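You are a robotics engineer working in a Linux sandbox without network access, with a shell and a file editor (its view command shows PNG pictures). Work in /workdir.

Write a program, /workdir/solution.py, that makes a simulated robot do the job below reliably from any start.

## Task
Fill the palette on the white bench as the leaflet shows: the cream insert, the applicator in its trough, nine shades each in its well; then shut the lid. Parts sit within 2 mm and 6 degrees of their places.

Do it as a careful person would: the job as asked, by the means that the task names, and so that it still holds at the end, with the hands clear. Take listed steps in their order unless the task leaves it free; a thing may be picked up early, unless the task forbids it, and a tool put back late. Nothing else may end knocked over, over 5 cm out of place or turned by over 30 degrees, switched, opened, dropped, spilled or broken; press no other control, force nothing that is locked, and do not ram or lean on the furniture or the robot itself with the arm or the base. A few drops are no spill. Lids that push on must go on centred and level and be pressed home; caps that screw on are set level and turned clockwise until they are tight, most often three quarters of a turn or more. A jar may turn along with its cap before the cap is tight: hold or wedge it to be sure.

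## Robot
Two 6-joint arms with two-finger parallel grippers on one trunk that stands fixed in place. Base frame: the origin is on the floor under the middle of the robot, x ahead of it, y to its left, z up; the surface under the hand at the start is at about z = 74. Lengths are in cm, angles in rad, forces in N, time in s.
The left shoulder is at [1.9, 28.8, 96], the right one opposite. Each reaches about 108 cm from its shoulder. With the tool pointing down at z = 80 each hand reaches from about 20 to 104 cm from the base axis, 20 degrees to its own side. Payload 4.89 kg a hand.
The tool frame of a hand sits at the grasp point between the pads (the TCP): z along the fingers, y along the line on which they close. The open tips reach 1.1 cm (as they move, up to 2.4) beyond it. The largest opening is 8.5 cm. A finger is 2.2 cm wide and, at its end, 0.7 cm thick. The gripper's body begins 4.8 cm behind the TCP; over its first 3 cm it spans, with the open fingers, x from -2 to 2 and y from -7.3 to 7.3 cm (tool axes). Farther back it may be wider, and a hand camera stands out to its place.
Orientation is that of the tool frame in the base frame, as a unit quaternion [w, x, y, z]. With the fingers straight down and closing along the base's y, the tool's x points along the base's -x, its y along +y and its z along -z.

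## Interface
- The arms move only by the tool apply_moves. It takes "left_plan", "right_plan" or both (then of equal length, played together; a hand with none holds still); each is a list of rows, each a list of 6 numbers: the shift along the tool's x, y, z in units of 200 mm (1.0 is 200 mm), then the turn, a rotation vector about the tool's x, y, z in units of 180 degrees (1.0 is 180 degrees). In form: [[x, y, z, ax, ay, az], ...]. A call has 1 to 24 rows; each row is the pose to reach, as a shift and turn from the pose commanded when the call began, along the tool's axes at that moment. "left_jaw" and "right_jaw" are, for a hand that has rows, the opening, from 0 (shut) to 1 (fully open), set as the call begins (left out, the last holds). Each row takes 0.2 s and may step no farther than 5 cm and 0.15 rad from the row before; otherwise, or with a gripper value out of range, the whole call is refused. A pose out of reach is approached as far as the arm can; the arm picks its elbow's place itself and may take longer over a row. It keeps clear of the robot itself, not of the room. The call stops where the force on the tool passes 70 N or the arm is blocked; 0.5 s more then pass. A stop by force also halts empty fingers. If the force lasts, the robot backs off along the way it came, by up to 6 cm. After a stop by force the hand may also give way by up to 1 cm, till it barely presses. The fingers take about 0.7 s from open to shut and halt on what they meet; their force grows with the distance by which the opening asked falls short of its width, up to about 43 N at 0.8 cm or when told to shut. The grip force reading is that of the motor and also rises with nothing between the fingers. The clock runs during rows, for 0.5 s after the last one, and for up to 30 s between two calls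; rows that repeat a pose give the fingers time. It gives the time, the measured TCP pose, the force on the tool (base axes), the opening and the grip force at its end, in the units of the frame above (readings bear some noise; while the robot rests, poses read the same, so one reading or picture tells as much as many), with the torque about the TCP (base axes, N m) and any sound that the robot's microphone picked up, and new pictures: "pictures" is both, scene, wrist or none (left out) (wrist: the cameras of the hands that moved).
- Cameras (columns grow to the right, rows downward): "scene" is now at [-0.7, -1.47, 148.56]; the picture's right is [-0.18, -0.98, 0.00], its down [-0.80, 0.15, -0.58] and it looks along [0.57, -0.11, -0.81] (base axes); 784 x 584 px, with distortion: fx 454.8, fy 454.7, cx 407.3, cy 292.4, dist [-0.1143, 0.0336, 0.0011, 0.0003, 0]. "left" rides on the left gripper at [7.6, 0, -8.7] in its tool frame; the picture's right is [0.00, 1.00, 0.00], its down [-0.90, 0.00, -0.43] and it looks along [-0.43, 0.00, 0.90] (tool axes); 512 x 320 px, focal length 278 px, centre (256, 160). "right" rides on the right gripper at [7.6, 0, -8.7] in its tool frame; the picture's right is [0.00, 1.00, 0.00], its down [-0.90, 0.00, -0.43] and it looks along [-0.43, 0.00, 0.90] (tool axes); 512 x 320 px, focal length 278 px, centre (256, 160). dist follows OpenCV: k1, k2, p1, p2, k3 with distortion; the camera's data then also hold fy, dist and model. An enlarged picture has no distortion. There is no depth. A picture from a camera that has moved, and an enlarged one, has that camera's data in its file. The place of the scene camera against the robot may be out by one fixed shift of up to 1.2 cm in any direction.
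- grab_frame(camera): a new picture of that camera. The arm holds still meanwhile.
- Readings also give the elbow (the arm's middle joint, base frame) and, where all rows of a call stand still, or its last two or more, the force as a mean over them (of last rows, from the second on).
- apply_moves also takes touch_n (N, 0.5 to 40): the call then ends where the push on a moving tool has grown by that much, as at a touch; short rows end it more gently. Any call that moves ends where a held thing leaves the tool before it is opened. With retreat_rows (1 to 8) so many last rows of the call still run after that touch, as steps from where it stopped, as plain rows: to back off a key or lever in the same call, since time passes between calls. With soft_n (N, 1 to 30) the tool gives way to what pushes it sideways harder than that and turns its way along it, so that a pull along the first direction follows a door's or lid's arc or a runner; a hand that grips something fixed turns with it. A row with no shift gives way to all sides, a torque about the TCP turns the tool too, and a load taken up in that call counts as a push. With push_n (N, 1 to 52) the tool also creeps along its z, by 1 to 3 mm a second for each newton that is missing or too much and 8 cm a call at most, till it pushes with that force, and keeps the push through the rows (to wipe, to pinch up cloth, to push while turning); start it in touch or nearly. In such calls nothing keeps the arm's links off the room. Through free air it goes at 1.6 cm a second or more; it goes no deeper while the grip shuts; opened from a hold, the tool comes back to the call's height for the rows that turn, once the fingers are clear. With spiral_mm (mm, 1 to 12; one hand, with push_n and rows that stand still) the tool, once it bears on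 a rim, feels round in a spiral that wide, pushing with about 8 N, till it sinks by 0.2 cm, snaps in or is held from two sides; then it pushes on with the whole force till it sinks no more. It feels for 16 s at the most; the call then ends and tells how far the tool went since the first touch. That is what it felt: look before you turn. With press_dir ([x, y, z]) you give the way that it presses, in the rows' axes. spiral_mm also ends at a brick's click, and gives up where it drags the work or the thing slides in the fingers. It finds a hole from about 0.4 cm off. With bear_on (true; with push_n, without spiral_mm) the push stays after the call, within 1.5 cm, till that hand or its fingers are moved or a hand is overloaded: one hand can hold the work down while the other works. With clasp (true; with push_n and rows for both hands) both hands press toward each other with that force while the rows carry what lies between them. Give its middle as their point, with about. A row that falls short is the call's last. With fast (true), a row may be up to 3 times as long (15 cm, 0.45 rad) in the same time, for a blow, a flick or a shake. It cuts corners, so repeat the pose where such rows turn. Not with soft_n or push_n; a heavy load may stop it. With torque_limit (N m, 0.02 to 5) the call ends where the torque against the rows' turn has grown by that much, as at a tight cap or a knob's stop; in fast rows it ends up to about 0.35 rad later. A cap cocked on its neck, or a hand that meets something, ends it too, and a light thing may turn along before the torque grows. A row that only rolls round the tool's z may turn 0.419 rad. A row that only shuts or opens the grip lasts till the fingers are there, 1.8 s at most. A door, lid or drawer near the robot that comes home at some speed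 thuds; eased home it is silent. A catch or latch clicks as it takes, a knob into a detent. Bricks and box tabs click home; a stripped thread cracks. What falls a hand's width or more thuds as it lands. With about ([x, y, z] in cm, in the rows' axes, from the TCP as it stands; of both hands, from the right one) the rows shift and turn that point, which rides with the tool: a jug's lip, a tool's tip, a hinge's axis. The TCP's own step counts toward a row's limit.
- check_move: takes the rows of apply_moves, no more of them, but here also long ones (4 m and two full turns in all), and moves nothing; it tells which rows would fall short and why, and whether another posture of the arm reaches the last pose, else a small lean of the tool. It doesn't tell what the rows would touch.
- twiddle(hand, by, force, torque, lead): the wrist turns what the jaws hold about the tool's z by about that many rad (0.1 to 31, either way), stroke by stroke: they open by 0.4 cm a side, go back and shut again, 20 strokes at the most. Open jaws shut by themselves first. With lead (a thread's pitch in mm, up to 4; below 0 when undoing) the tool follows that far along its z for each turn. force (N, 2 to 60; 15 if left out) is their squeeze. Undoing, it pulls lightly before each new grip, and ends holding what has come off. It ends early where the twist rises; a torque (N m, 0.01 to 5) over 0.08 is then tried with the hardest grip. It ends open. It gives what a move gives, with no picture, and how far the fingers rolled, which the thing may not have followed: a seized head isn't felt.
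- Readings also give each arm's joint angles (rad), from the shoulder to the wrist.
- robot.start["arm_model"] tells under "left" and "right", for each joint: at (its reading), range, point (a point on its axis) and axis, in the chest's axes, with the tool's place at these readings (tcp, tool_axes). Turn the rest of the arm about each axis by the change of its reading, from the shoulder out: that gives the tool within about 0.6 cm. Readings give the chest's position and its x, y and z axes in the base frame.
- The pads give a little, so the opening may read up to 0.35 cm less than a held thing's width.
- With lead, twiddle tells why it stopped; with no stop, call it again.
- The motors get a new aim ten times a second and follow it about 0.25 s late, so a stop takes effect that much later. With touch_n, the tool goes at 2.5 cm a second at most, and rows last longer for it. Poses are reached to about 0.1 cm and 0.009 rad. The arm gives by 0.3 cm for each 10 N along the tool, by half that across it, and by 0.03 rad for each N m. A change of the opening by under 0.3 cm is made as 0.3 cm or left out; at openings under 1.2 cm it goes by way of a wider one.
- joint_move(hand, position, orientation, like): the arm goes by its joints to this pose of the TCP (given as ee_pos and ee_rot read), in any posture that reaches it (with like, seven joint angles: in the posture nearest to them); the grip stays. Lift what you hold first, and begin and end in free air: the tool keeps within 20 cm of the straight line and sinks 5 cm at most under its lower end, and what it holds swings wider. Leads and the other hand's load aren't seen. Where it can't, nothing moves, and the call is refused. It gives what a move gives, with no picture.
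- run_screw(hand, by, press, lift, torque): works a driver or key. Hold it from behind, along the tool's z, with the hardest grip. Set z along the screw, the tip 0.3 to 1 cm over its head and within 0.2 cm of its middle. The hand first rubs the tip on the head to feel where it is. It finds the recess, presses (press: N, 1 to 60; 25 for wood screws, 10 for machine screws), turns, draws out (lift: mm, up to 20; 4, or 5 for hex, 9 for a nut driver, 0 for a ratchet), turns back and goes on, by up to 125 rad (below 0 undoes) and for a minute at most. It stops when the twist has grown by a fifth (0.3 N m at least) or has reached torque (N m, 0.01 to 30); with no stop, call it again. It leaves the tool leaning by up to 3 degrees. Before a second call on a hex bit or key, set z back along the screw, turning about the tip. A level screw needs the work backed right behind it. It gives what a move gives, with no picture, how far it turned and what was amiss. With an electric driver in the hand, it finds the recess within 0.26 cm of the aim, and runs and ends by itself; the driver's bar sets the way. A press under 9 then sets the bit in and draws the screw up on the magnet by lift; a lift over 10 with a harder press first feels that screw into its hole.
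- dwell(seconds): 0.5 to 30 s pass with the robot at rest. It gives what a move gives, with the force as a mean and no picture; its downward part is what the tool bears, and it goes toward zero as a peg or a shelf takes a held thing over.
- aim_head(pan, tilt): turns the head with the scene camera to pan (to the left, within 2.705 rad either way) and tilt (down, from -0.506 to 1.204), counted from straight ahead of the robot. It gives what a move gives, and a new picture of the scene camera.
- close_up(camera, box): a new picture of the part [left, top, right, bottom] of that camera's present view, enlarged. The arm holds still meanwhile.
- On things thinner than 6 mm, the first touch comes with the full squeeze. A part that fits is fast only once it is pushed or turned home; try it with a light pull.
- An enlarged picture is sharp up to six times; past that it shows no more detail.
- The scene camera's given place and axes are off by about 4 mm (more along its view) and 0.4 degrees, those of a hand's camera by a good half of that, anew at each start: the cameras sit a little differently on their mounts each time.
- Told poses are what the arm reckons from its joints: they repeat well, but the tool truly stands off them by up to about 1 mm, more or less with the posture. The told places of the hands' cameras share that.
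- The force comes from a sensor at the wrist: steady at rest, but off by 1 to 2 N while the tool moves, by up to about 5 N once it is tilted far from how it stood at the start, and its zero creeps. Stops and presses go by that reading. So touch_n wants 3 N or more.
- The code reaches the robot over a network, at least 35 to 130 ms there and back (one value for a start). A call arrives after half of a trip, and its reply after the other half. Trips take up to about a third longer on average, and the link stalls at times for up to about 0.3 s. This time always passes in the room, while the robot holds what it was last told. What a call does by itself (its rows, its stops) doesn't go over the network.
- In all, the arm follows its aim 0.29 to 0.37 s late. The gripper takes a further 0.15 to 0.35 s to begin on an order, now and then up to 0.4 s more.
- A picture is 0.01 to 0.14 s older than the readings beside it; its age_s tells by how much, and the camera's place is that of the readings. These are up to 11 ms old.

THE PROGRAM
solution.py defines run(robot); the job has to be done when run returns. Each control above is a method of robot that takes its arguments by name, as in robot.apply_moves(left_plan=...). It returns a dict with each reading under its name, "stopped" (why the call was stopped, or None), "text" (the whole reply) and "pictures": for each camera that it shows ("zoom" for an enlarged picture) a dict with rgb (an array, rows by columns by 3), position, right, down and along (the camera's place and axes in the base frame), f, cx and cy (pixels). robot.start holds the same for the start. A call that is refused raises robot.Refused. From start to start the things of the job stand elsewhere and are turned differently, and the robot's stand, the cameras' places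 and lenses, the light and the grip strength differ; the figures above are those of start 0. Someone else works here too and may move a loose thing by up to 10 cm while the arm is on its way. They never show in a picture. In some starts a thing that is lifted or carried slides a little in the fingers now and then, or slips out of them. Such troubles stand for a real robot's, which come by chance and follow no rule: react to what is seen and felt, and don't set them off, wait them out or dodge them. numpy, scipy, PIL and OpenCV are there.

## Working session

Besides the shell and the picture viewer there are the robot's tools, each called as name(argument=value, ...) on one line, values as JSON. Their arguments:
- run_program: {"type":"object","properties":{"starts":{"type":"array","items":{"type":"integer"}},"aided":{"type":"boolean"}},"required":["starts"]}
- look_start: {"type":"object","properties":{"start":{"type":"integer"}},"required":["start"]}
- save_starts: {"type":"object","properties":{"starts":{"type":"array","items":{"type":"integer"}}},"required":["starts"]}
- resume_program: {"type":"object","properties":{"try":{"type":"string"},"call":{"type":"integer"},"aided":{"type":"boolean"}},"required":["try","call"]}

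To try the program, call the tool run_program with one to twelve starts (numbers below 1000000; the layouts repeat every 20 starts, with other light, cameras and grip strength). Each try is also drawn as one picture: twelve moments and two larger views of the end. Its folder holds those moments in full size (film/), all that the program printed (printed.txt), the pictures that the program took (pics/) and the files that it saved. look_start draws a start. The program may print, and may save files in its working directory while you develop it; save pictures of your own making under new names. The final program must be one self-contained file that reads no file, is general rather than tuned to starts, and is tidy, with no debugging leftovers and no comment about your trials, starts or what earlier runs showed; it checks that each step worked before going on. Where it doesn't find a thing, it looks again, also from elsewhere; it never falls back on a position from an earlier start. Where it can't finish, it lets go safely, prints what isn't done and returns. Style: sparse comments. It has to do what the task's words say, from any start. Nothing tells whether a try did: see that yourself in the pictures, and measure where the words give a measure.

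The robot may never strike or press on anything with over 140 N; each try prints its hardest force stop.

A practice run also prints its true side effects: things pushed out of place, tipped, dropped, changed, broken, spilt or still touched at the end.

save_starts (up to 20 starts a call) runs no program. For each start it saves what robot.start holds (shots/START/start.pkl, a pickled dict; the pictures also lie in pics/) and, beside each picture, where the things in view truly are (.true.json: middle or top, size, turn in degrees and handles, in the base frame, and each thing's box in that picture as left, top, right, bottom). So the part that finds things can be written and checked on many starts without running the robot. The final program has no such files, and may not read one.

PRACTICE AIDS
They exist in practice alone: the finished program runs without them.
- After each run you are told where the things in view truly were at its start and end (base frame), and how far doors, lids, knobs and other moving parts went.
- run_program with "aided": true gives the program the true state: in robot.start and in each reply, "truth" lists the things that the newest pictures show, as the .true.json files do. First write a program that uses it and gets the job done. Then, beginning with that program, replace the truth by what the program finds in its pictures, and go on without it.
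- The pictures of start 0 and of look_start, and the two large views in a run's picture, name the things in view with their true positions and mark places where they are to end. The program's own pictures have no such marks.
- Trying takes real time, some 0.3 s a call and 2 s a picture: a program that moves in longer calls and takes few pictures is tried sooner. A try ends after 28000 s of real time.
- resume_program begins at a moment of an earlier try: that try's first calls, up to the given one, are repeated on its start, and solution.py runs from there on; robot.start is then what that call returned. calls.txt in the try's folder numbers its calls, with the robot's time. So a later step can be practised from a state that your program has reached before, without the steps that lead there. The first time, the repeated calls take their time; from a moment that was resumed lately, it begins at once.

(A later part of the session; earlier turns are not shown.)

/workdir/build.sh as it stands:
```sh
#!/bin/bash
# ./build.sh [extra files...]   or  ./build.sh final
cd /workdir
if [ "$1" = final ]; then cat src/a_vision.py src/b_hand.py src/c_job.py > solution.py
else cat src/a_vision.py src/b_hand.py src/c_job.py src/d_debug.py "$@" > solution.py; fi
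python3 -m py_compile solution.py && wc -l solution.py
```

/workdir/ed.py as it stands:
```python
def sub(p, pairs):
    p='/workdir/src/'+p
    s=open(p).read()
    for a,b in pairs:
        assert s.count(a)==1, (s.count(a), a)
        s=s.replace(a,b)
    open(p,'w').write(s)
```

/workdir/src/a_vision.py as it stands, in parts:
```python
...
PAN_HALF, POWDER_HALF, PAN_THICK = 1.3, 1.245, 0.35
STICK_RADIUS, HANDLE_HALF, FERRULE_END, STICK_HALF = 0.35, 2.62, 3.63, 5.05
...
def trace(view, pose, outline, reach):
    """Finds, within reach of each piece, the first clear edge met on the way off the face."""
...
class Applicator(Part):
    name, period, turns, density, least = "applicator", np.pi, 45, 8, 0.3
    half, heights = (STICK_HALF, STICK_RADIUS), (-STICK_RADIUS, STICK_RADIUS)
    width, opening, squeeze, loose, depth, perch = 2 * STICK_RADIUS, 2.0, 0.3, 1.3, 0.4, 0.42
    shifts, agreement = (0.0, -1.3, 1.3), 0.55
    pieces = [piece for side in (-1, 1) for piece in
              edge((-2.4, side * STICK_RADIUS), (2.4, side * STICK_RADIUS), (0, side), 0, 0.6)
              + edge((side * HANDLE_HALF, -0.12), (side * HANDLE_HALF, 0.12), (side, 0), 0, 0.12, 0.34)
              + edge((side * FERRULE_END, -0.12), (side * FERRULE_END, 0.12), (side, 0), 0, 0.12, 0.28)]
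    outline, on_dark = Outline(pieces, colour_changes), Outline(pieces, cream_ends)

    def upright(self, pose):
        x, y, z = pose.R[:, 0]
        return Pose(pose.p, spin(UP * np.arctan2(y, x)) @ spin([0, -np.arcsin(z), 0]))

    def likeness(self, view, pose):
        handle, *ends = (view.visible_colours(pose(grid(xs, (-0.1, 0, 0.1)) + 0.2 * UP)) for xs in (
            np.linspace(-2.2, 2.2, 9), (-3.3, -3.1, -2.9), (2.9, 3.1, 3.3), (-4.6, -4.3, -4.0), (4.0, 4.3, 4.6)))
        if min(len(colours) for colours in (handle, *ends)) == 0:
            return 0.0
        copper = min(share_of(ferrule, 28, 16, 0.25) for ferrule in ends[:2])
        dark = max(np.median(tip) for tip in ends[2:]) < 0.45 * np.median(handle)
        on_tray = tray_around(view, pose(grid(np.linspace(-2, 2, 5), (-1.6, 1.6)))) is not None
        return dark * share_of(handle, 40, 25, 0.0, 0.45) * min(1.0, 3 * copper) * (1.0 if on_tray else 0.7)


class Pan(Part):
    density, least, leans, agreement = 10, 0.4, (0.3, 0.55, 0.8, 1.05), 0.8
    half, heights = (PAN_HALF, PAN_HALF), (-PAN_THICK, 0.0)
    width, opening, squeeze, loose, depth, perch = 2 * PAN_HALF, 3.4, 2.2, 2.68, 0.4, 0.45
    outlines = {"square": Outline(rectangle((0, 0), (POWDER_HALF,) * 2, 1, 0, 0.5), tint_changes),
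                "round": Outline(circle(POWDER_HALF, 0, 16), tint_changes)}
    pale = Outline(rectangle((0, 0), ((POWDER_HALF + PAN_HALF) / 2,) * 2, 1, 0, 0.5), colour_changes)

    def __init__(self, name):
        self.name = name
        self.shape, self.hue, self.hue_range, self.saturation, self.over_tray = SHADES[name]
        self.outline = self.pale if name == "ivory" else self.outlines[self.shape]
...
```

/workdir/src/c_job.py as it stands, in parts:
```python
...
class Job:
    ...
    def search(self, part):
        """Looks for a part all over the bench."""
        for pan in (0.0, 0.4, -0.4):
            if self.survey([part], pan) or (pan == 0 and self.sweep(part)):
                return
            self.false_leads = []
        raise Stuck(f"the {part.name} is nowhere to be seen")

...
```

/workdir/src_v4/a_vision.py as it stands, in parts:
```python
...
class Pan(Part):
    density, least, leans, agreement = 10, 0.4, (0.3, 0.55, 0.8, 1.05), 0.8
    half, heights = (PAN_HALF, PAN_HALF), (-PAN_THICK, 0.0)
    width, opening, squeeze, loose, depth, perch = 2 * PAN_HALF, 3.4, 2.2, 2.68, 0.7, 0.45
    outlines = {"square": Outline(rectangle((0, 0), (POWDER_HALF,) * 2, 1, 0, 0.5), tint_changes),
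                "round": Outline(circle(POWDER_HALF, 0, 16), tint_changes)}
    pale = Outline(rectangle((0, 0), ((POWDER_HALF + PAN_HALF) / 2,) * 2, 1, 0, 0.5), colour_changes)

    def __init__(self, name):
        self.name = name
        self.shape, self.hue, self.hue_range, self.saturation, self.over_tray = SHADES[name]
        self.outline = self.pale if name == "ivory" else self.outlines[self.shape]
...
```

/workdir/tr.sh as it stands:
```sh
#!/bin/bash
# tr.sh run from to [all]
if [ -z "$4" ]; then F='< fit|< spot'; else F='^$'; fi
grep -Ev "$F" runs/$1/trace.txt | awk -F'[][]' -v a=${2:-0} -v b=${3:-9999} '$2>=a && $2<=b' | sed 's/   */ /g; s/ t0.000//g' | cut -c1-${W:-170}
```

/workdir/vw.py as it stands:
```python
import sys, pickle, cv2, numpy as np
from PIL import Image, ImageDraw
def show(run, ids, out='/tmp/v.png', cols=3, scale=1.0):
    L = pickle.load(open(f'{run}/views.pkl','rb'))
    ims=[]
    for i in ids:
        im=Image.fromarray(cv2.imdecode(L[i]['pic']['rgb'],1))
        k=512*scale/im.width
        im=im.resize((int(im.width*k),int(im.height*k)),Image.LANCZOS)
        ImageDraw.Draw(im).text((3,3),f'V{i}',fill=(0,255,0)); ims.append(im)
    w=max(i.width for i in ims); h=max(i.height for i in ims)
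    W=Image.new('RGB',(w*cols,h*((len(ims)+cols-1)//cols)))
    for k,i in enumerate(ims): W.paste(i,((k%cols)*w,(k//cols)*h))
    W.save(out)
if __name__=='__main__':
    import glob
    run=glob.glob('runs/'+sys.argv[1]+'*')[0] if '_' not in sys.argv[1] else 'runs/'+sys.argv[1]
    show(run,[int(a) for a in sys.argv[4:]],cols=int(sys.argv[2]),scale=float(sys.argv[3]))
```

```bash
cd /workdir && cat > slide.py <<'EOF'
import sys,glob,re,numpy as np,os,collections
np.set_printoptions(suppress=True,precision=2,linewidth=200)
for run in sys.argv[1:]:
  for d in sorted(glob.glob('runs/'+run+'*')):
    if not os.path.exists(d+'/trace.txt'): continue
    g=None; out=[]
    for l in open(d+'/trace.txt'):
        if m:=re.search(r'< grip +(\w+) (\w+) .*-> <(\S+) (\S+) (\S+) y',l): g=(m[2],float(m[3]),float(m[5])); h=None
        elif m:=re.search(r'TRUE held (\w+) \[ *(\S+) +(\S+) +(\S+) *\] tilt (\S+).*est <(\S+) \S+ (\S+) \S+ t(\S+)>',l): h=h or [float(m[k]) for k in (2,4,5,6,7,8)]
        elif g and (m:=re.search(r'< put_in',l)):
            if h is None: out.append(g[0][:3]+':LOST')
            else:
                dx,dz=h[0]-g[1],h[1]-g[2]; t=h[2] if g[0]!='applicator' else 90-h[2]
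                if abs(dx)>0.17 or abs(dz)>0.11 or abs(t)>1 or abs(h[3]-g[1])>0.1: out.append('%s:%+.2f(%+.2f),%+.2f,t%d'%(g[0][:3],dx,h[3]-g[1],dz,t))
            g=None
    print(d[5:],*out)
EOF
python3 slide.py 015 016 021 029 033 035
```

```text
015_start0
015_start9 ins:+0.20(+0.04),+0.01,t0
016_start11 ins:-0.06(-0.15),+0.07,t0 app:+0.10(+0.04),+0.11,t0
016_start12
016_start13
016_start14 app:+0.04(+0.06),+0.11,t0 cor:+0.03(+0.01),+0.11,t0
016_start8 ins:+0.00(-0.05),+0.16,t0 app:-0.11(-0.04),+0.11,t0 ivo:+0.04(-0.02),+0.16,t1 pin:+0.08(+0.04),+0.16,t0 cor:+0.02(-0.03),+0.11,t1 mar:-0.04(+0.01),+0.14,t0 lil:+0.05(-0.03),+0.12,t0 ber:-0.01(+0.06),+0.16,t1
021_start11 ins:LOST ins:+0.03(-0.11),-0.02,t0
021_start12 lem:+0.20(+0.00),+0.07,t0 ber:+0.23(+0.06),+0.12,t1
021_start14 ins:-0.07(-0.11),+0.00,t0
021_start16
021_start17 ins:+0.19(+0.07),-0.04,t0
029_start11 ins:-0.01(-0.09),+0.04,t2
029_start12
029_start14 ins:-0.12(-0.11),-0.02,t0
029_start18
029_start19 coc:+0.00(+0.10),+0.11,t1
029_start4
029_start5 app:-0.08(-0.03),+0.12,t0
029_start6 ins:LOST ins:+3.51(+0.09),-0.01,t0 ins:-0.05(-0.20),+0.14,t0 pea:+0.02(-0.06),+0.16,t0 mar:+0.03(-0.03),+0.15,t1 ber:+0.03(-0.03),+0.11,t0
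033_start100 pea:-0.01(-0.01),+0.11,t0
033_start101 ins:-0.01(-0.12),+0.00,t0
033_start102 app:-0.02(-0.03),+0.15,t0 lil:+0.01(+0.02),+0.11,t1
033_start103
033_start104
033_start105
033_start106 lem:-0.04(-0.09),+0.07,t7
033_start107 ins:-0.03(-0.13),+0.03,t0 pin:-0.13(-0.11),-0.09,t0
033_start108 pea:LOST coc:+0.04(+0.03),+0.14,t0
033_start109 ivo:+0.04(+0.10),+0.11,t1
035_start110 lil:LOST
035_start111 ivo:-0.03(+0.11),-0.07,t0
035_start112
035_start113 ins:-0.06(-0.03),-0.15,t0 pin:LOST ber:-0.03(+0.01),+0.06,t2
035_start114 ins:LOST ivo:+0.16(+0.06),+0.20,t14 lem:-0.04(-0.11),-0.00,t0 mar:LOST lil:-0.08(-0.10),-0.15,t0
035_start115 ins:LOST ivo:-0.13(+0.08),+0.14,t0 pea:+0.18(-0.01),+0.09,t0 pin:-0.09(+0.00),+0.17,t0 cor:-0.05(+0.08),+0.16,t0 mar:+0.17(-0.01),+0.16,t0 lil:-0.11(+0.00),+0.11,t0 ber:+0.14(+0.03),+0.13,t0 coc:-0.06(-0.01),+0.14,t0
035_start116 ins:LOST ivo:+0.01(+0.11),+0.05,t0 mar:LOST
035_start117 ivo:LOST
035_start118 ivo:+0.08(+0.12),-0.02,t0 lem:LOST lem:-0.06(-0.13),-0.01,t0
035_start119 pea:LOST lil:+0.05(-0.05),-0.11,t1
```

```bash
cd /workdir && cat > t.py <<'EOF'
from ed import sub
sub('a_vision.py', [
("2 * PAN_HALF, 3.4, 2.2, 2.68, 0.4, 0.45", "2 * PAN_HALF, 3.4, 2.2, 2.68, 0.7, 0.45"),
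("2 * STICK_RADIUS, 2.0, 0.3, 1.3, 0.4, 0.42", "2 * STICK_RADIUS, 2.0, 0.3, 1.3, 0.5, 0.42"),
])
EOF
python3 t.py && ./build.sh
```

```text
1547 solution.py
```

run_program(starts=[110,113,114,116,117,118,119,104], aided=true)

```text
start 110: the program ran to its end; ended at 839 s after 497 calls; force stops 0; side effects: none; picture: runs/036_start110/film.png
truly, at the start (base frame, cm): papaya palette middle [59.5, 4.8, 74.6], turned 111.0 degrees; nine well insert middle [62.9, -27.6, 75.4], turned -89.0 degrees; square ivory matte pan middle [46.6, 41.1, 75.5], turned -95.0 degrees; round peach metallic pan middle [53.5, -27.8, 75.5], turned -89.0 degrees; square lemon shimmer pan middle [47.4, -21.1, 75.5], turned -89.0 degrees; square pink metallic pan middle [51.3, 27.0, 75.5], turned -95.0 degrees; round coral red matte pan middle [46.0, 34.3, 75.5], turned -95.0 degrees; square marigold satin pan middle [47.6, -34.7, 75.5], turned -89.0 degrees; square lilac matte pan middle [52.6, 40.5, 75.5], turned -95.0 degrees; round berry glitter pan middle [53.4, -21.0, 75.5], turned -89.0 degrees; round cocoa satin pan middle [45.3, 27.5, 75.5], turned -95.0 degrees; sponge applicator middle [61.6, 32.8, 75.6], turned 175.0 degrees; right eyeshadow tray middle [57.1, -27.7, 74.6], turned -89.0 degrees; round cobalt metallic pan middle [47.5, -27.9, 75.5], turned -89.0 degrees; square lagoon matte pan middle [53.6, -34.6, 75.5], turned -89.0 degrees; papaya palette lid middle [47.4, 0.2, 79.7], turned to 140.0 degrees (shut 0.0, open 140.0)
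truly, at the end (base frame, cm): papaya palette middle [59.6, 4.8, 74.6], turned 111.0 degrees; nine well insert middle [58.6, 4.5, 74.9], turned 21.0 degrees; square ivory matte pan middle [56.7, 0.2, 74.9], turned -69.0 degrees; round peach metallic pan middle [55.4, 3.2, 74.9], turned -69.0 degrees; square lemon shimmer pan middle [54.2, 6.4, 74.9], turned -69.0 degrees; square pink metallic pan middle [59.7, 1.3, 74.9], turned -70.0 degrees; round coral red matte pan middle [58.5, 4.4, 74.9], turned -74.0 degrees; square marigold satin pan middle [57.3, 7.5, 74.9], turned -69.0 degrees; square lilac matte pan middle [63.0, 2.6, 74.9], turned -69.0 degrees; round berry glitter pan middle [61.8, 5.7, 74.9], turned -69.0 degrees; round cocoa satin pan middle [60.6, 8.9, 74.9], turned -70.0 degrees; sponge applicator middle [64.9, 6.8, 74.7], turned 20.0 degrees; square lagoon matte pan middle [53.6, -34.6, 75.5], turned -89.0 degrees; square fern shimmer pan middle [52.0, 33.7, 75.5], turned -95.0 degrees; left eyeshadow tray middle [55.6, 33.4, 74.8], turned -95.0 degrees; round cobalt metallic pan middle [47.5, -27.9, 75.5], turned -89.0 degrees
truly, parts that move: papaya palette lid turns from 0 (shut) to 140 (open) degrees: 140 at the start, -0 to 140 on the way, -0 at the end

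start 113: the program ran to its end; ended at 981 s after 536 calls; force stops 0; side effects: none; picture: runs/036_start113/film.png
truly, at the start (base frame, cm): papaya palette middle [44.2, 3.3, 74.6], turned 17.0 degrees; nine well insert middle [56.4, -23.6, 75.4], turned -77.0 degrees; square ivory matte pan middle [39.4, 37.9, 75.5], turned -78.0 degrees; round peach metallic pan middle [47.3, -25.7, 75.5], turned -77.0 degrees; square lemon shimmer pan middle [39.9, -20.4, 75.5], turned -77.0 degrees; square pink metallic pan middle [48.1, 25.9, 75.5], turned -78.0 degrees; round coral red matte pan middle [40.8, 31.3, 75.5], turned -78.0 degrees; square marigold satin pan middle [42.9, -33.7, 75.5], turned -77.0 degrees; square lilac matte pan middle [45.3, 39.2, 75.5], turned -78.0 degrees; round berry glitter pan middle [45.7, -19.1, 75.5], turned -77.0 degrees; round cocoa satin pan middle [42.2, 24.6, 75.5], turned -78.0 degrees; sponge applicator middle [56.1, 34.5, 75.6], turned -168.0 degrees; square lagoon matte pan middle [48.8, -32.3, 75.5], turned -77.0 degrees; right eyeshadow tray middle [50.8, -24.9, 74.6], turned -77.0 degrees; round cobalt metallic pan middle [41.4, -27.0, 75.5], turned -77.0 degrees; left eyeshadow tray middle [50.2, 33.3, 74.8], turned -78.0 degrees
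truly, at the end (base frame, cm): papaya palette middle [45.3, 1.3, 74.6], turned 14.0 degrees; nine well insert middle [45.0, 2.2, 74.9], turned 14.0 degrees; square ivory matte pan middle [40.9, 4.8, 74.9], turned 15.0 degrees; round peach metallic pan middle [44.2, 5.5, 74.9], turned -60.0 degrees; square lemon shimmer pan middle [47.5, 6.4, 74.9], turned -76.0 degrees; square pink metallic pan middle [41.6, 1.3, 74.9], turned 14.0 degrees; round coral red matte pan middle [45.0, 2.3, 74.9], turned -63.0 degrees; square marigold satin pan middle [48.3, 3.1, 74.9], turned -77.0 degrees; square lilac matte pan middle [42.5, -1.9, 74.9], turned -77.0 degrees; round berry glitter pan middle [45.7, -1.0, 74.9], turned -61.0 degrees; round cocoa satin pan middle [49.1, -0.2, 74.9], turned -5.0 degrees; sponge applicator middle [46.5, -4.4, 74.7], turned -75.0 degrees; square lagoon matte pan middle [48.8, -32.3, 75.5], turned -77.0 degrees; square fern shimmer pan middle [46.8, 32.5, 75.5], turned -78.0 degrees; left eyeshadow tray middle [50.3, 33.3, 74.8], turned -78.0 degrees; round cobalt metallic pan middle [41.4, -27.0, 75.5], turned -77.0 degrees
truly, parts that move: papaya palette lid turns from 0 (shut) to 140 (open) degrees: 140 at the start, -0 to 140 on the way, -0 at the end

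start 114: the program ran to its end; ended at 914 s after 491 calls; force stops 0; side effects: none; picture: runs/036_start114/film.png
truly, at the start (base frame, cm): papaya palette middle [38.5, -11.6, 74.6], turned -160.0 degrees; nine well insert middle [51.6, -39.6, 75.4], turned -93.0 degrees; square ivory matte pan middle [39.0, 24.7, 75.5], turned -91.0 degrees; round peach metallic pan middle [42.2, -39.2, 75.5], turned -93.0 degrees; square lemon shimmer pan middle [36.5, -32.1, 75.5], turned -93.0 degrees; square pink metallic pan middle [44.8, 11.0, 75.5], turned -91.0 degrees; round coral red matte pan middle [38.9, 17.9, 75.5], turned -91.0 degrees; square marigold satin pan middle [35.9, -45.7, 75.5], turned -93.0 degrees; square lilac matte pan middle [45.0, 24.6, 75.5], turned -91.0 degrees; round berry glitter pan middle [42.5, -32.4, 75.5], turned -93.0 degrees; round cocoa satin pan middle [38.8, 11.1, 75.5], turned -91.0 degrees; sponge applicator middle [54.6, 17.6, 75.6], turned 179.0 degrees; leaflet middle [76.7, -17.0, 87.3], turned -83.0 degrees; papaya palette lid middle [42.9, -23.8, 79.7], turned to 140.0 degrees (shut 0.0, open 140.0); square lagoon matte pan middle [41.9, -46.0, 75.5], turned -93.0 degrees; square fern shimmer pan middle [44.9, 17.8, 75.5], turned -91.0 degrees
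truly, at the end (base frame, cm): papaya palette middle [38.2, -8.1, 74.6], turned -153.0 degrees; nine well insert middle [38.7, -9.0, 74.9], turned -153.0 degrees; square ivory matte pan middle [43.2, -10.5, 74.9], turned 27.0 degrees; round peach metallic pan middle [40.3, -12.1, 74.9], turned -64.0 degrees; square lemon shimmer pan middle [37.2, -13.6, 74.9], turned -63.0 degrees; square pink metallic pan middle [41.7, -7.5, 74.9], turned -62.0 degrees; round coral red matte pan middle [38.6, -9.0, 74.9], turned -62.0 degrees; square marigold satin pan middle [35.6, -10.5, 74.9], turned -63.0 degrees; square lilac matte pan middle [40.2, -4.5, 74.9], turned -63.0 degrees; round berry glitter pan middle [37.1, -5.9, 74.9], turned -170.0 degrees; round cocoa satin pan middle [34.1, -7.6, 74.9], turned -64.0 degrees; sponge applicator middle [35.5, -2.9, 74.7], turned 117.0 degrees; square lagoon matte pan middle [41.9, -46.0, 75.5], turned -93.0 degrees; right eyeshadow tray middle [45.8, -39.3, 74.6], turned -93.0 degrees; round cobalt metallic pan middle [36.2, -38.9, 75.5], turned -93.0 degrees
truly, parts that move: papaya palette lid turns from 0 (shut) to 140 (open) degrees: 140 at the start, -0 to 140 on the way, -0 at the end

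start 116: the program ran to its end; ended at 1205 s after 658 calls; force stops 0; side effects: none; picture: runs/036_start116/film.png
truly, at the start (base frame, cm): papaya palette middle [52.6, 2.5, 74.6], turned -166.0 degrees; nine well insert middle [60.0, -27.8, 75.4], turned -83.0 degrees; square ivory matte pan middle [48.9, 40.9, 75.5], turned -100.0 degrees; round peach metallic pan middle [50.7, -28.9, 75.5], turned -83.0 degrees; square lemon shimmer pan middle [43.9, -22.9, 75.5], turned -83.0 degrees; square pink metallic pan middle [52.6, 26.5, 75.5], turned -100.0 degrees; round coral red matte pan middle [47.8, 34.2, 75.5], turned -100.0 degrees; square marigold satin pan middle [45.5, -36.4, 75.5], turned -83.0 degrees; square lilac matte pan middle [54.9, 39.9, 75.5], turned -100.0 degrees; round berry glitter pan middle [49.9, -22.2, 75.5], turned -83.0 degrees; round cocoa satin pan middle [46.7, 27.5, 75.5], turned -100.0 degrees; sponge applicator middle [63.3, 31.6, 75.6], turned 170.0 degrees; left eyeshadow tray middle [57.3, 32.6, 74.8], turned -100.0 degrees; square fern shimmer pan middle [53.7, 33.2, 75.5], turned -100.0 degrees; square lagoon matte pan middle [51.5, -35.7, 75.5], turned -83.0 degrees; right eyeshadow tray middle [54.2, -28.5, 74.6], turned -83.0 degrees
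truly, at the end (base frame, cm): papaya palette middle [52.4, 2.8, 74.6], turned -167.0 degrees; nine well insert middle [52.7, 1.7, 74.9], turned 13.0 degrees; square ivory matte pan middle [56.8, -0.7, 74.9], turned -167.0 degrees; round peach metallic pan middle [53.5, -1.6, 74.9], turned -72.0 degrees; square lemon shimmer pan middle [50.1, -2.4, 74.9], turned -77.0 degrees; square pink metallic pan middle [55.9, 2.5, 74.9], turned -77.0 degrees; round coral red matte pan middle [52.6, 1.7, 74.9], turned -89.0 degrees; square marigold satin pan middle [49.4, 1.0, 74.9], turned -77.0 degrees; square lilac matte pan middle [55.2, 5.7, 74.9], turned 13.0 degrees; round berry glitter pan middle [51.8, 5.0, 74.9], turned -149.0 degrees; round cocoa satin pan middle [48.5, 4.3, 74.9], turned -88.0 degrees; sponge applicator middle [51.0, 8.3, 74.7], turned 103.0 degrees; square lagoon matte pan middle [51.5, -35.7, 75.5], turned -83.0 degrees; square fern shimmer pan middle [53.8, 33.2, 75.5], turned -100.0 degrees; left eyeshadow tray middle [57.4, 32.6, 74.8], turned -100.0 degrees; round cobalt metallic pan middle [44.7, -29.6, 75.5], turned -83.0 degrees
truly, parts that move: papaya palette lid turns from 0 (shut) to 140 (open) degrees: 140 at the start, -0 to 140 on the way, -0 at the end

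start 117: the program ran to its end; ended at 1471 s after 781 calls; force stops 0; side effects: none; picture: runs/036_start117/film.png
truly, at the start (base frame, cm): papaya palette middle [63.6, 1.0, 74.6], turned -173.0 degrees; nine well insert middle [73.3, -28.7, 75.4], turned -88.0 degrees; square ivory matte pan middle [56.3, 36.7, 75.5], turned -102.0 degrees; round peach metallic pan middle [63.9, -29.0, 75.5], turned -88.0 degrees; square lemon shimmer pan middle [57.7, -22.3, 75.5], turned -88.0 degrees; square pink metallic pan middle [59.5, 22.2, 75.5], turned -102.0 degrees; round coral red matte pan middle [55.0, 30.0, 75.5], turned -102.0 degrees; square marigold satin pan middle [58.1, -35.9, 75.5], turned -88.0 degrees; square lilac matte pan middle [62.2, 35.5, 75.5], turned -102.0 degrees; round berry glitter pan middle [63.7, -22.2, 75.5], turned -88.0 degrees; round cocoa satin pan middle [53.6, 23.4, 75.5], turned -102.0 degrees; sponge applicator middle [70.3, 26.9, 75.6], turned 168.0 degrees; round cobalt metallic pan middle [57.9, -29.1, 75.5], turned -88.0 degrees; square lagoon matte pan middle [64.1, -35.7, 75.5], turned -88.0 degrees; square fern shimmer pan middle [60.9, 28.8, 75.5], turned -102.0 degrees; right eyeshadow tray middle [67.5, -28.8, 74.6], turned -88.0 degrees
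truly, at the end (base frame, cm): papaya palette middle [62.8, 2.0, 74.6], turned -174.0 degrees; nine well insert middle [62.9, 1.0, 74.9], turned 6.0 degrees; square ivory matte pan middle [66.6, -2.1, 74.9], turned -174.0 degrees; round peach metallic pan middle [63.3, -2.4, 74.9], turned -84.0 degrees; square lemon shimmer pan middle [59.9, -2.8, 74.9], turned -174.0 degrees; square pink metallic pan middle [66.4, 1.3, 74.9], turned -84.0 degrees; round coral red matte pan middle [62.9, 1.1, 74.9], turned -99.0 degrees; square marigold satin pan middle [59.6, 0.6, 74.9], turned -84.0 degrees; square lilac matte pan middle [66.0, 4.8, 74.9], turned -84.0 degrees; round berry glitter pan middle [62.5, 4.5, 74.9], turned -174.0 degrees; round cocoa satin pan middle [59.1, 4.0, 74.9], turned -98.0 degrees; sponge applicator middle [62.2, 7.8, 74.7], turned 96.0 degrees; square lagoon matte pan middle [64.1, -35.7, 75.5], turned -88.0 degrees; round cobalt metallic pan middle [57.9, -29.1, 75.5], turned -88.0 degrees; square fern shimmer pan middle [60.9, 28.8, 75.5], turned -102.0 degrees; left eyeshadow tray middle [64.5, 28.1, 74.8], turned -101.0 degrees
truly, parts that move: papaya palette lid turns from 0 (shut) to 140 (open) degrees: 140 at the start, -0 to 140 on the way, -0 at the end

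start 118: the program ran to its end; ended at 949 s after 538 calls; force stops 0; side effects: none; picture: runs/036_start118/film.png
truly, at the start (base frame, cm): papaya palette middle [63.8, -13.1, 74.6], turned -46.0 degrees; nine well insert middle [65.7, -42.2, 75.4], turned -83.0 degrees; square ivory matte pan middle [50.3, 20.6, 75.5], turned -77.0 degrees; round peach metallic pan middle [56.4, -43.3, 75.5], turned -83.0 degrees; square lemon shimmer pan middle [49.6, -37.2, 75.5], turned -83.0 degrees; square pink metallic pan middle [59.1, 8.7, 75.5], turned -77.0 degrees; round coral red matte pan middle [51.8, 14.0, 75.5], turned -77.0 degrees; square marigold satin pan middle [51.2, -50.7, 75.5], turned -83.0 degrees; square lilac matte pan middle [56.1, 22.0, 75.5], turned -77.0 degrees; round berry glitter pan middle [55.6, -36.5, 75.5], turned -83.0 degrees; round cocoa satin pan middle [53.3, 7.4, 75.5], turned -77.0 degrees; sponge applicator middle [67.1, 17.5, 75.6], turned -167.0 degrees; square lagoon matte pan middle [57.1, -50.1, 75.5], turned -83.0 degrees; round cobalt metallic pan middle [50.4, -44.0, 75.5], turned -83.0 degrees; right eyeshadow tray middle [59.9, -42.9, 74.6], turned -83.0 degrees; square fern shimmer pan middle [57.6, 15.3, 75.5], turned -77.0 degrees
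truly, at the end (base frame, cm): papaya palette middle [63.2, -12.5, 74.6], turned -68.0 degrees; nine well insert middle [64.2, -12.0, 74.9], turned 22.0 degrees; square ivory matte pan middle [66.2, -7.6, 74.9], turned -68.0 degrees; round peach metallic pan middle [67.4, -10.7, 74.9], turned -69.0 degrees; square lemon shimmer pan middle [68.6, -13.9, 74.9], turned -67.0 degrees; square pink metallic pan middle [62.9, -8.8, 74.9], turned -68.0 degrees; round coral red matte pan middle [64.2, -12.0, 74.9], turned -51.0 degrees; square marigold satin pan middle [65.5, -15.2, 74.9], turned -68.0 degrees; square lilac matte pan middle [59.8, -10.1, 74.9], turned -68.0 degrees; round berry glitter pan middle [61.1, -13.3, 74.9], turned -63.0 degrees; round cocoa satin pan middle [62.4, -16.5, 74.9], turned -53.0 degrees; sponge applicator middle [57.7, -14.3, 74.7], turned -158.0 degrees; round cobalt metallic pan middle [50.4, -44.0, 75.5], turned -83.0 degrees; square lagoon matte pan middle [57.1, -50.1, 75.5], turned -83.0 degrees; right eyeshadow tray middle [59.9, -42.9, 74.6], turned -83.0 degrees
truly, parts that move: papaya palette lid turns from 0 (shut) to 140 (open) degrees: 140 at the start, -0 to 140 on the way, -0 at the end
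Not done: the applicator lies 4.5 mm off its place.

start 119: the program ran to its end; ended at 1420 s after 753 calls; force stops 0; side effects: none; picture: runs/036_start119/film.png
truly, at the start (base frame, cm): papaya palette middle [48.6, -9.8, 74.6], turned 8.0 degrees; nine well insert middle [55.0, -36.6, 75.4], turned -88.0 degrees; square ivory matte pan middle [39.0, 30.3, 75.5], turned -81.0 degrees; round peach metallic pan middle [45.6, -36.9, 75.5], turned -88.0 degrees; square lemon shimmer pan middle [39.4, -30.3, 75.5], turned -88.0 degrees; square pink metallic pan middle [47.1, 17.8, 75.5], turned -81.0 degrees; round coral red matte pan middle [40.0, 23.6, 75.5], turned -81.0 degrees; square marigold satin pan middle [39.8, -43.9, 75.5], turned -88.0 degrees; square lilac matte pan middle [44.9, 31.2, 75.5], turned -81.0 degrees; round berry glitter pan middle [45.4, -30.1, 75.5], turned -88.0 degrees; round cocoa satin pan middle [41.1, 16.9, 75.5], turned -81.0 degrees; sponge applicator middle [55.5, 26.1, 75.6], turned -171.0 degrees; papaya palette lid middle [46.7, 3.0, 79.7], turned to 140.0 degrees (shut 0.0, open 140.0); right eyeshadow tray middle [49.2, -36.8, 74.6], turned -88.0 degrees; square lagoon matte pan middle [45.8, -43.7, 75.5], turned -88.0 degrees; square fern shimmer pan middle [46.0, 24.5, 75.5], turned -81.0 degrees
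truly, at the end (base frame, cm): papaya palette middle [48.4, -9.6, 74.6], turned 7.0 degrees; nine well insert middle [48.3, -8.6, 74.9], turned 7.0 degrees; square ivory matte pan middle [44.5, -5.7, 74.9], turned -84.0 degrees; round peach metallic pan middle [48.0, -5.3, 74.9], turned -82.0 degrees; square lemon shimmer pan middle [51.2, -4.8, 74.9], turned -83.0 degrees; square pink metallic pan middle [44.9, -9.0, 74.9], turned -84.0 degrees; round coral red matte pan middle [48.3, -8.7, 74.9], turned -74.0 degrees; square marigold satin pan middle [51.6, -8.2, 74.9], turned -83.0 degrees; square lilac matte pan middle [45.4, -12.4, 74.9], turned -83.0 degrees; round berry glitter pan middle [48.7, -11.9, 74.9], turned -83.0 degrees; round cocoa satin pan middle [52.1, -11.7, 74.9], turned -74.0 degrees; sponge applicator middle [49.5, -15.4, 74.7], turned 98.0 degrees; square lagoon matte pan middle [45.8, -43.7, 75.5], turned -88.0 degrees; right eyeshadow tray middle [49.2, -36.8, 74.6], turned -88.0 degrees; round cobalt metallic pan middle [39.6, -37.1, 75.5], turned -88.0 degrees; square fern shimmer pan middle [46.0, 24.5, 75.5], turned -81.0 degrees
truly, parts that move: papaya palette lid turns from 0 (shut) to 140 (open) degrees: 140 at the start, -0 to 140 on the way, -0 at the end
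Not done: the applicator lies 3.8 mm off its place.

start 104: the program ran to its end; ended at 904 s after 522 calls; force stops 0; side effects: none; picture: runs/036_start104/film.png
truly, at the start (base frame, cm): papaya palette middle [47.7, -8.8, 74.6], turned -90.0 degrees; nine well insert middle [62.4, -33.0, 75.4], turned -81.0 degrees; square ivory matte pan middle [43.3, 24.1, 75.5], turned -79.0 degrees; round peach metallic pan middle [53.1, -34.5, 75.5], turned -81.0 degrees; square lemon shimmer pan middle [46.1, -28.8, 75.5], turned -81.0 degrees; square pink metallic pan middle [51.8, 11.9, 75.5], turned -79.0 degrees; round coral red matte pan middle [44.6, 17.5, 75.5], turned -79.0 degrees; square marigold satin pan middle [48.3, -42.2, 75.5], turned -81.0 degrees; square lilac matte pan middle [49.2, 25.3, 75.5], turned -79.0 degrees; round berry glitter pan middle [52.0, -27.8, 75.5], turned -81.0 degrees; round cocoa satin pan middle [45.9, 10.8, 75.5], turned -79.0 degrees; sponge applicator middle [60.0, 20.5, 75.6], turned -169.0 degrees; papaya palette lid middle [60.6, -8.9, 79.7], turned to 140.0 degrees (shut 0.0, open 140.0); left eyeshadow tray middle [54.0, 19.3, 74.8], turned -79.0 degrees; square fern shimmer pan middle [50.5, 18.6, 75.5], turned -79.0 degrees; square lagoon matte pan middle [54.2, -41.2, 75.5], turned -81.0 degrees
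truly, at the end (base frame, cm): papaya palette middle [47.6, -8.7, 74.6], turned -90.0 degrees; nine well insert middle [48.7, -8.8, 74.9], turned -1.0 degrees; square ivory matte pan middle [52.1, -5.4, 74.9], turned 88.0 degrees; round peach metallic pan middle [52.1, -8.8, 74.9], turned -82.0 degrees; square lemon shimmer pan middle [52.0, -12.1, 74.9], turned -91.0 degrees; square pink metallic pan middle [48.7, -5.4, 74.9], turned -90.0 degrees; round coral red matte pan middle [48.7, -8.8, 74.9], turned -79.0 degrees; square marigold satin pan middle [48.7, -12.2, 74.9], turned -91.0 degrees; square lilac matte pan middle [45.3, -5.3, 74.9], turned -90.0 degrees; round berry glitter pan middle [45.2, -8.8, 74.9], turned -81.0 degrees; round cocoa satin pan middle [45.2, -12.2, 74.9], turned -79.0 degrees; sponge applicator middle [41.9, -8.7, 74.7], turned -1.0 degrees; square lagoon matte pan middle [54.2, -41.2, 75.5], turned -81.0 degrees; round cobalt metallic pan middle [47.2, -35.5, 75.5], turned -81.0 degrees; right eyeshadow tray middle [56.7, -33.9, 74.6], turned -81.0 degrees
truly, parts that move: papaya palette lid turns from 0 (shut) to 140 (open) degrees: 140 at the start, -0 to 140 on the way, -0 at the end
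```

```bash
cd /workdir && python3 sm.py 036 | sed -E 's/(G!){4,}/G!+/g; s/ OVER:[-+?]*( |$)/ O\1/g'; python3 apl.py 036; python3 miss.py 036; python3 slide.py 036
```

```text
036_start104 l inse:g+ appl:g(z+0.09@100)+ ivor:g-P+ O peac:g+ lemo:g+ pink:g+ cora:g+ mari:g+ lila:gf+ berr:g+ coco:g+ O LID:{heard: click@508}+
      END inse 0.10 appl 0.07 ivor 0.06 peac 0.08 lemo 0.04 pink 0.09 cora 0.10 mari 0.12 lila 0.03 berr 0.13 coco 0.12 pal [47.6, -8.7] -90.0
036_start110 l inse:g+ appl:g+ ivor:g+ peac:g+ lemo:g+ pink:g+ cora:g+ mari:g+ lila:g+ berr:g+ coco:g+ O LID:{heard: click@483}+
      END inse 0.08 appl 0.09 ivor 0.17 peac 0.05 lemo 0.03 pink 0.15 cora 0.12 mari 0.14 lila 0.13 berr 0.06 coco 0.09 pal [59.6, 4.8] 111.0
036_start113 ll inse:g+ appl:g+ ivor:g-P+ O peac:g+ lemo:g+ pink:Dg+ O cora:g+ mari:g+ lila:gf+ berr:g+ coco:g+ O LID:{heard: click@522}+
      END inse 0.13 appl 0.23 ivor 0.02 peac 0.12 lemo 0.05 pink 0.25 cora 0.05 mari 0.06 lila 0.12 berr 0.17 coco 0.08 pal [45.3, 1.3] 14.0
036_start114 l{left hand out of reach, approached as @9}{left hand out of reach, approached as @13} inse:g+ appl:g+ ivor:g+ peac:g+ lemo:Dg+ O pink:g+ cora:g+ mari:g+ lila:g+ berr:Sg+ coco:g+ O LID:{heard: click@477}+
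      END inse 0.04 appl 0.12 ivor 0.05 peac 0.09 lemo 0.01 pink 0.01 cora 0.08 mari 0.09 lila 0.05 berr 0.11 coco 0.05 pal [38.2, -8.1] -153.0
036_start116 l inse:g+ appl:g+ ivor:g+ peac:g+ lemo:g(z+0.13@211)+ pink:g+ cora:g+ mari:g+ lila:g-P-P-P-P-P-g+ O berr:g+ coco:g+ O LID:{heard: click@644}+
      END inse 0.10 appl 0.15 ivor 0.11 peac 0.12 lemo 0.10 pink 0.06 cora 0.09 mari 0.08 lila 0.16 berr 0.11 coco 0.06 pal [52.4, 2.8] -167.0
036_start117 l inse:g[LOST@38]g+ O appl:g+ ivor:g-P-Pfff-P-P+ O peac:g+ lemo:g+ pink:g+ cora:g+ mari:g-P-P+ O appl:g-R+ O lila:g+ berr:Dg+ O coco:g+ O LID:{heard: click@767}+
      END inse 0.05 appl 0.08 ivor 0.06 peac 0.04 lemo 0.02 pink 0.11 cora 0.14 mari 0.07 lila 0.13 berr 0.17 coco 0.08 pal [62.8, 2.0] -174.0
036_start118 l inse:g+ appl:g+ ivor:gfff+ peac:g+ lemo:g+ pink:g+ cora:g+ mari:g+ lila:g+ berr:g+ coco:g+ OVER:+--R-R-++-+-+++-+++ O LID:{heard: click@524}+
      END inse 0.11 appl 0.39 ivor 0.17 peac 0.15 lemo 0.09 pink 0.15 cora 0.11 mari 0.08 lila 0.14 berr 0.11 coco 0.11 pal [63.2, -12.5] -68.0
036_start119 l inse:g+ appl:g+ ivor:g+ peac:gG!+ O lemo:g-P-P-P-P+ OVER:+--R-R-+++ O pink:g-P-P+ O cora:g+ mari:g+ lila:g+ berr:g+ coco:g+ O LID:{heard: click@739}+
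      END inse 0.05 appl 0.41 ivor 0.10 peac 0.18 lemo 0.04 pink 0.03 cora 0.14 mari 0.07 lila 0.10 berr 0.04 coco 0.19 pal [48.4, -9.6] 7.0
036_start104 +0.04,+0.01 END 0.07
036_start110 +0.01,-0.03 -0.00,-0.01 END 0.09
036_start113 +0.01,+0.07 -0.15,-0.05 -0.15,+0.00 -0.15,-0.01 END 0.23
036_start114 +0.03,-0.01 END 0.12
036_start116 +0.04,-0.04 +0.14,+0.04 +0.15,+0.03 END 0.15
036_start117 +0.03,-0.01 -0.04,-0.24 R -0.03,-0.11 END 0.08
036_start118 -0.03,+0.07 -0.45,-0.42 R -0.44,-0.23 R -0.44,-0.06 -0.44,-0.06 END 0.39
036_start119 +0.04,+0.08 +0.37,+0.27 R +0.37,+0.16 R +0.39,-0.03 +0.39,-0.02 +0.38,-0.01 +0.37,-0.02 END 0.41
036_start104 left ivory off [ 0.04 -0.4 ] tilt 0.139 z 75.30 hand [52.09, -5.42, 77.81, 0.1] hand-place [-0.14 -0.01] held [-0.021, 0.006, -1.825, 0.1, 0.01]
036_start113 left ivory off [0.17 0.02] tilt 0.101 z 75.22 hand [39.88, 6.65, 77.58, 16.7] hand-place [ 0.22 -0.04] held [0.012, 0.047, -2.005, -0.24, 0.06]
036_start116 left lilac off [-0.04 -0.23] tilt 0.134 z 75.27 hand [55.29, 5.6, 77.69, 14.5] hand-place [ 0.01 -0.05] held [-0.072, 0.019, -1.665, 0.03, 0.03]
036_start117 left ivory off [0.54 0.06] tilt 0.133 z 75.24 hand [67.7, -3.0, 77.62, 6.3] hand-place [0.25 0.05] held [0.01, 0.087, -2.046, -0.22, -0.03]
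036_start117 right marigold off [0.02 0.14] tilt 0.159 z 75.21 hand [59.42, -0.64, 77.72, 6.0] hand-place [-0.02  0.02] held [0.069, 0.016, -1.735, 0.02, -0.04]
036_start119 right lemon off [-0.02 -0.38] tilt 0.129 z 75.25 hand [51.14, -5.05, 77.69, 8.1] hand-place [-0.08 -0.14] held [0.145, 0.006, -1.756, 0.07, 0.13]
036_start119 left pink off [-0.05 -0.29] tilt 0.124 z 75.30 hand [44.83, -9.01, 77.74, 7.1] hand-place [-0.05 -0.06] held [-0.044, -0.062, -1.705, 0.04, -0.0]
73
036_start104 app:-0.19(-0.06),-0.05,t0
036_start110
036_start113 ivo:+0.01(-0.19),-0.30,t0 pin:-0.00(-0.20),-0.19,t0
036_start114 ins:+0.02(-0.14),-0.06,t0
036_start116 lil:+0.07(+0.08),+0.06,t8
036_start117 ins:LOST app:-0.02(-0.03),+0.12,t0 ivo:+0.09(-0.13),-0.32,t0
036_start118 ins:-0.05(-0.15),-0.02,t0 pea:+0.03(+0.06),+0.11,t0
036_start119 app:-0.01(-0.02),-0.12,t0 pea:LOST
```

```bash
cd /workdir && grep -n -E '> fill' runs/036_start118/trace.txt | head -4; W=190 ./tr.sh 036_start118 92 150 | grep -Ev 'TRUE|settle' | head -60
```

```text
43:[12] > fill  insert False
97:[77] > fill  applicator False
158:[126] > fill  ivory False
234:[170] > fill  peach False
[93] < calibrate ((V22 <63.95 -13.31 75.20 y-48.0>) (V23 <63.95 -13.03 75.20 y-48.0>) (V24 <63.95 -13.03 75.20 y-48.0>) (V25 <63.95 -13.03 75.20 y-48.0>)) <63.95 -13.03 75.20 y-46.4> -> ([ 0
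[93] < prepare -> None
[93] > locate left applicator -1.33 False
[95] < locate -> (V26)
[98] < measure applicator (V26 V27) (<67.07 17.47 75.60 y102.7 t0.002>) -> (<67.05 17.47 75.59 y102.7> 1.00)
[98] < on_perch left applicator V27 <67.05 17.47 75.59 y102.7> -> <67.03 17.49 75.62 y102.6>
[100] < feel_to left <67.03 17.49 77.53 y-77.4> -> False
[101] jaw 0.30 -> 0.68 42.10 lift 0.60 <67.06 17.49 77.50 y-77.3 t0.006>
[101] < grip left applicator <67.03 17.49 75.62 y102.6> <67.03 17.49 77.53 y-77.4> 0.24 -> <-0.01 0.00 -1.88 y-0.0 t0.006>
[102] < route left <59.62 -17.12 79.01 y-46.4> arr -> (<60.16 -2.10 79.02 y-77.3> <60.16 -2.10 79.02 y-77.3> <59.62 -17.12 79.01 y-46.4>)
[106] < in_hand left V28 applicator <-0.01 0.00 -1.88 y-0.0 t0.006> -> <-0.04 -0.02 -1.83 y-0.1 t0.008>
[107] < find_place left V29 applicator -> <59.57 -17.08 74.70 y-46.4>
[111] < feel_to left <59.62 -17.11 77.66 y-46.2 t0.003> 0.15 -> False
[114] < in_hand left V31 applicator <-0.04 -0.02 -1.83 y-0.1 t0.008> -> <-0.05 -0.01 -1.82 y-0.3 t0.009>
[115] < find_place left V32 applicator -> <59.57 -17.08 74.70 y-46.5>
[116] jaw 1.30 -> 1.27 0.00 lift 0.00 <59.59 -17.09 77.64 y-46.2 t0.006>
[116] < put_in left applicator <-0.01 0.00 -1.88 y-0.0 t0.006> -> None
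[118] jaw 2.00 -> 2.00 0.00 lift 0.00 <59.60 -17.08 78.32 y-46.2 t0.006>
[126] < find_place left V33 applicator -> <59.61 -17.11 74.70 y-46.5>
[126] < find_place left V34 applicator -> <59.63 -17.11 74.70 y-46.3>
[126] < find_place left V35 applicator -> <59.62 -17.09 74.70 y-46.4>
[126] < check left applicator (V33 V34 V35) -> <59.65 -17.03 74.73 y-46.3>
[126] < is_seated left applicator <59.65 -17.03 74.73 y-46.3> -> True
[126] < fill -> None
[126] > fill ivory False
[126] > locate left ivory 0.26 False
[128] < locate -> (V36)
[131] < measure ivory (V36 V37) (<50.18 20.57 76.14 y12.4 t0.002>) -> (<50.25 20.60 75.59 y12.5 t0.041> 0.88)
[131] < on_perch left ivory V37 <50.25 20.60 75.59 y12.5 t0.041> -> <50.19 20.61 75.65 y12.6>
[133] < feel_to left <50.19 20.62 77.34 y12.6> -> False
[134] jaw 2.20 -> 2.57 16.30 lift 0.30 <50.18 20.60 77.37 y12.5 t0.004>
[134] < grip left ivory <50.19 20.61 75.65 y12.6> <50.19 20.62 77.34 y12.6> 0.24 -> <0.02 -0.01 -1.72 y-0.0 t0.004>
[135] < route left <64.64 -7.61 79.00 y43.6> arr -> (<60.17 -2.09 79.01 y12.6> <60.17 -2.09 79.01 y43.6> <64.64 -7.61 79.00 y43.6>)
[139] < in_hand left V38 ivory <0.02 -0.01 -1.72 y-0.0 t0.004> -> <0.09 -0.01 -1.71 y-0.1 t0.031>
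[139] < find_place left V38 ivory -> <64.67 -7.65 75.07 y-46.5>
[143] < feel_to left <64.62 -7.70 77.65 y43.6 t0.003> 0.15 -> False
```

```bash
cd /workdir && W=190 ./tr.sh 036_start118 143 172 | grep -Ev 'TRUE' | head -40; grep -n "V4[0-9]" runs/036_start118/trace.txt | grep fit | cut -c1-170 | sed 's/   */ /g' | awk 'NR<=6 || NR%9==0' | head -14
```

```text
[143] < feel_to left <64.62 -7.70 77.65 y43.6 t0.003> 0.15 -> False
[150] settle 7 [ 0.01 -0.02 0.046 0.001 0.002 0.001]
[151] < in_hand left V40 ivory <0.09 -0.01 -1.71 y-0.1 t0.031> -> <0.09 -0.01 -1.71 y-0.8 t0.048>
[151] < find_place left V40 ivory -> <64.67 -7.64 75.07 y-46.5>
[152] jaw 2.68 -> 2.67 0.00 lift 0.30 <64.60 -7.66 77.66 y43.6 t0.004>
[152] < put_in left ivory <0.02 -0.01 -1.72 y-0.0 t0.004> -> None
[154] jaw 3.40 -> 3.35 0.00 lift -0.40 <64.61 -7.68 78.23 y43.6 t0.004>
[162] < find_place left V41 ivory -> None
[162] < find_place left V42 ivory -> None
[162] < find_place left V43 ivory -> None
[164] < measure_palette left -> V44
[170] < find_place left V45 ivory -> <66.10 -7.65 75.08 y-68.4>
[170] < find_place left V46 ivory -> <66.12 -7.64 75.08 y-68.4>
[170] < find_place left V47 ivory -> <66.09 -7.66 75.08 y-68.4>
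[170] < measure ivory (V45 V46 V47) (<66.10 -7.65 75.08 y-68.4>) (0.20 0.20 0.30 0.10 0.10 0.05) 0.20 0.01 -> (<66.18 -7.64 75.09 y-68.6 t0.009> 0.90)
[170] < check left ivory (V45 V46 V47) -> <66.18 -7.64 75.09 y-68.6 t0.009>
[170] < is_seated left ivory <66.18 -7.64 75.09 y-68.6 t0.009> -> True
[170] < fill -> None
[170] > fill peach False
[171] > locate right peach 0.00 False
179:[151] < fit (V40) <64.65 -7.64 75.89 y43.5 t0.033> (0.05 0.06 0.01 0.00 0.01 0.02) 0.20 -> (<64.58 -7.56 75.89 y42.8 t0.050> 0.69)
182:[151] < fit (V40) <64.55 -12.46 75.02 y-46.5 t0.000> (0.15 0.15 0.01 0.00 0.00 0.01) -> (<64.54 -12.44 75.02 y-46.5 t0.000> 1.00)
187:[162] < fit (V41) <64.54 -12.44 75.02 y-46.5 t0.000> (0.15 0.15 0.01 0.00 0.00 0.01) -> (<64.40 -12.44 75.02 y-44.7 t0.000> 0.23)
188:[162] < fit (V41) <64.54 -12.44 75.02 y-46.5 t0.000> (0.15 0.15 0.01 0.00 0.00 0.01) -> (<64.40 -12.44 75.02 y-44.7 t0.000> 0.23)
189:[162] < fit (V41) <64.29 -12.68 75.02 y-46.5 t0.000> (0.15 0.15 0.01 0.00 0.00 0.01) -> (<64.57 -12.73 75.02 y-45.8 t0.000> 0.18)
190:[162] < fit (V41) <64.80 -12.20 75.02 y-46.5 t0.000> (0.15 0.15 0.01 0.00 0.00 0.01) -> (<64.79 -12.30 75.03 y-47.7 t0.000> 0.19)
193:[162] < fit (V41) <64.56 -11.95 75.02 y-46.5 t0.000> (0.15 0.15 0.01 0.00 0.00 0.01) -> (<64.41 -12.17 75.02 y-46.8 t0.000> 0.17)
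203:[162] < fit (V42) <64.05 -12.43 75.02 y-46.5 t0.000> (0.15 0.15 0.01 0.00 0.00 0.01) -> (<64.03 -12.22 75.03 y-45.5 t0.000> 0.31)
213:[162] < fit (V43) <64.30 -12.19 75.02 y-46.5 t0.000> (0.15 0.15 0.01 0.00 0.00 0.01) -> (<64.26 -12.01 75.02 y-46.7 t0.000> 0.22)
227:[170] < fit (V47) <64.22 -12.09 75.02 y-68.0 t0.000> (0.15 0.15 0.01 0.00 0.00 0.01) -> (<64.18 -12.07 75.03 y-68.4 t0.000> 0.93)
```

```bash
cd /workdir && python3 vw.py 036_start118 3 0.7 39 40 41 42 43 44
```

```text
(no output)
```

View /tmp/v.png

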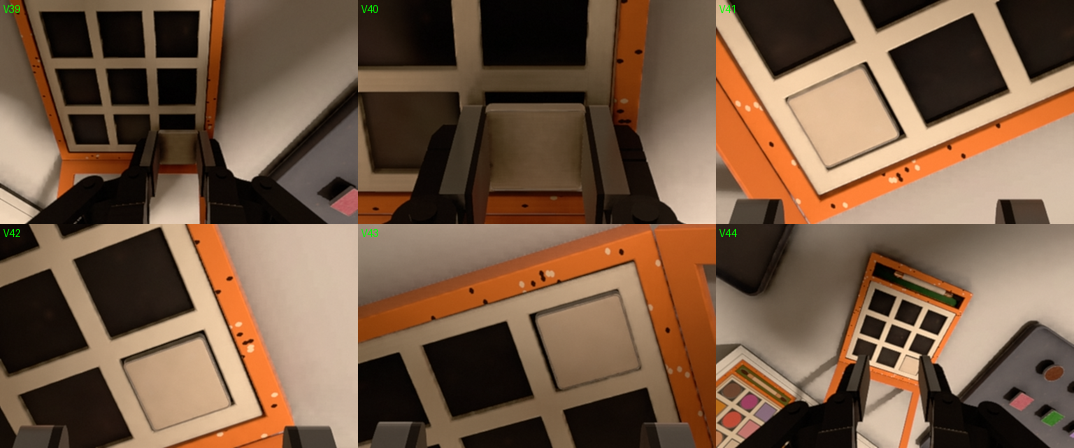

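```bash
cd /workdir && cat > exp/e8.py <<'EOF'
def experiment(robot):
    for o in robot.grab_frame(camera='left').get('truth', []):
        if 'papaya' in o['name']: print(o['name'], o['centre'], o.get('yaw'))
EOF
./build.sh exp/base.py exp/e8.py
```

```text
1574 solution.py
```

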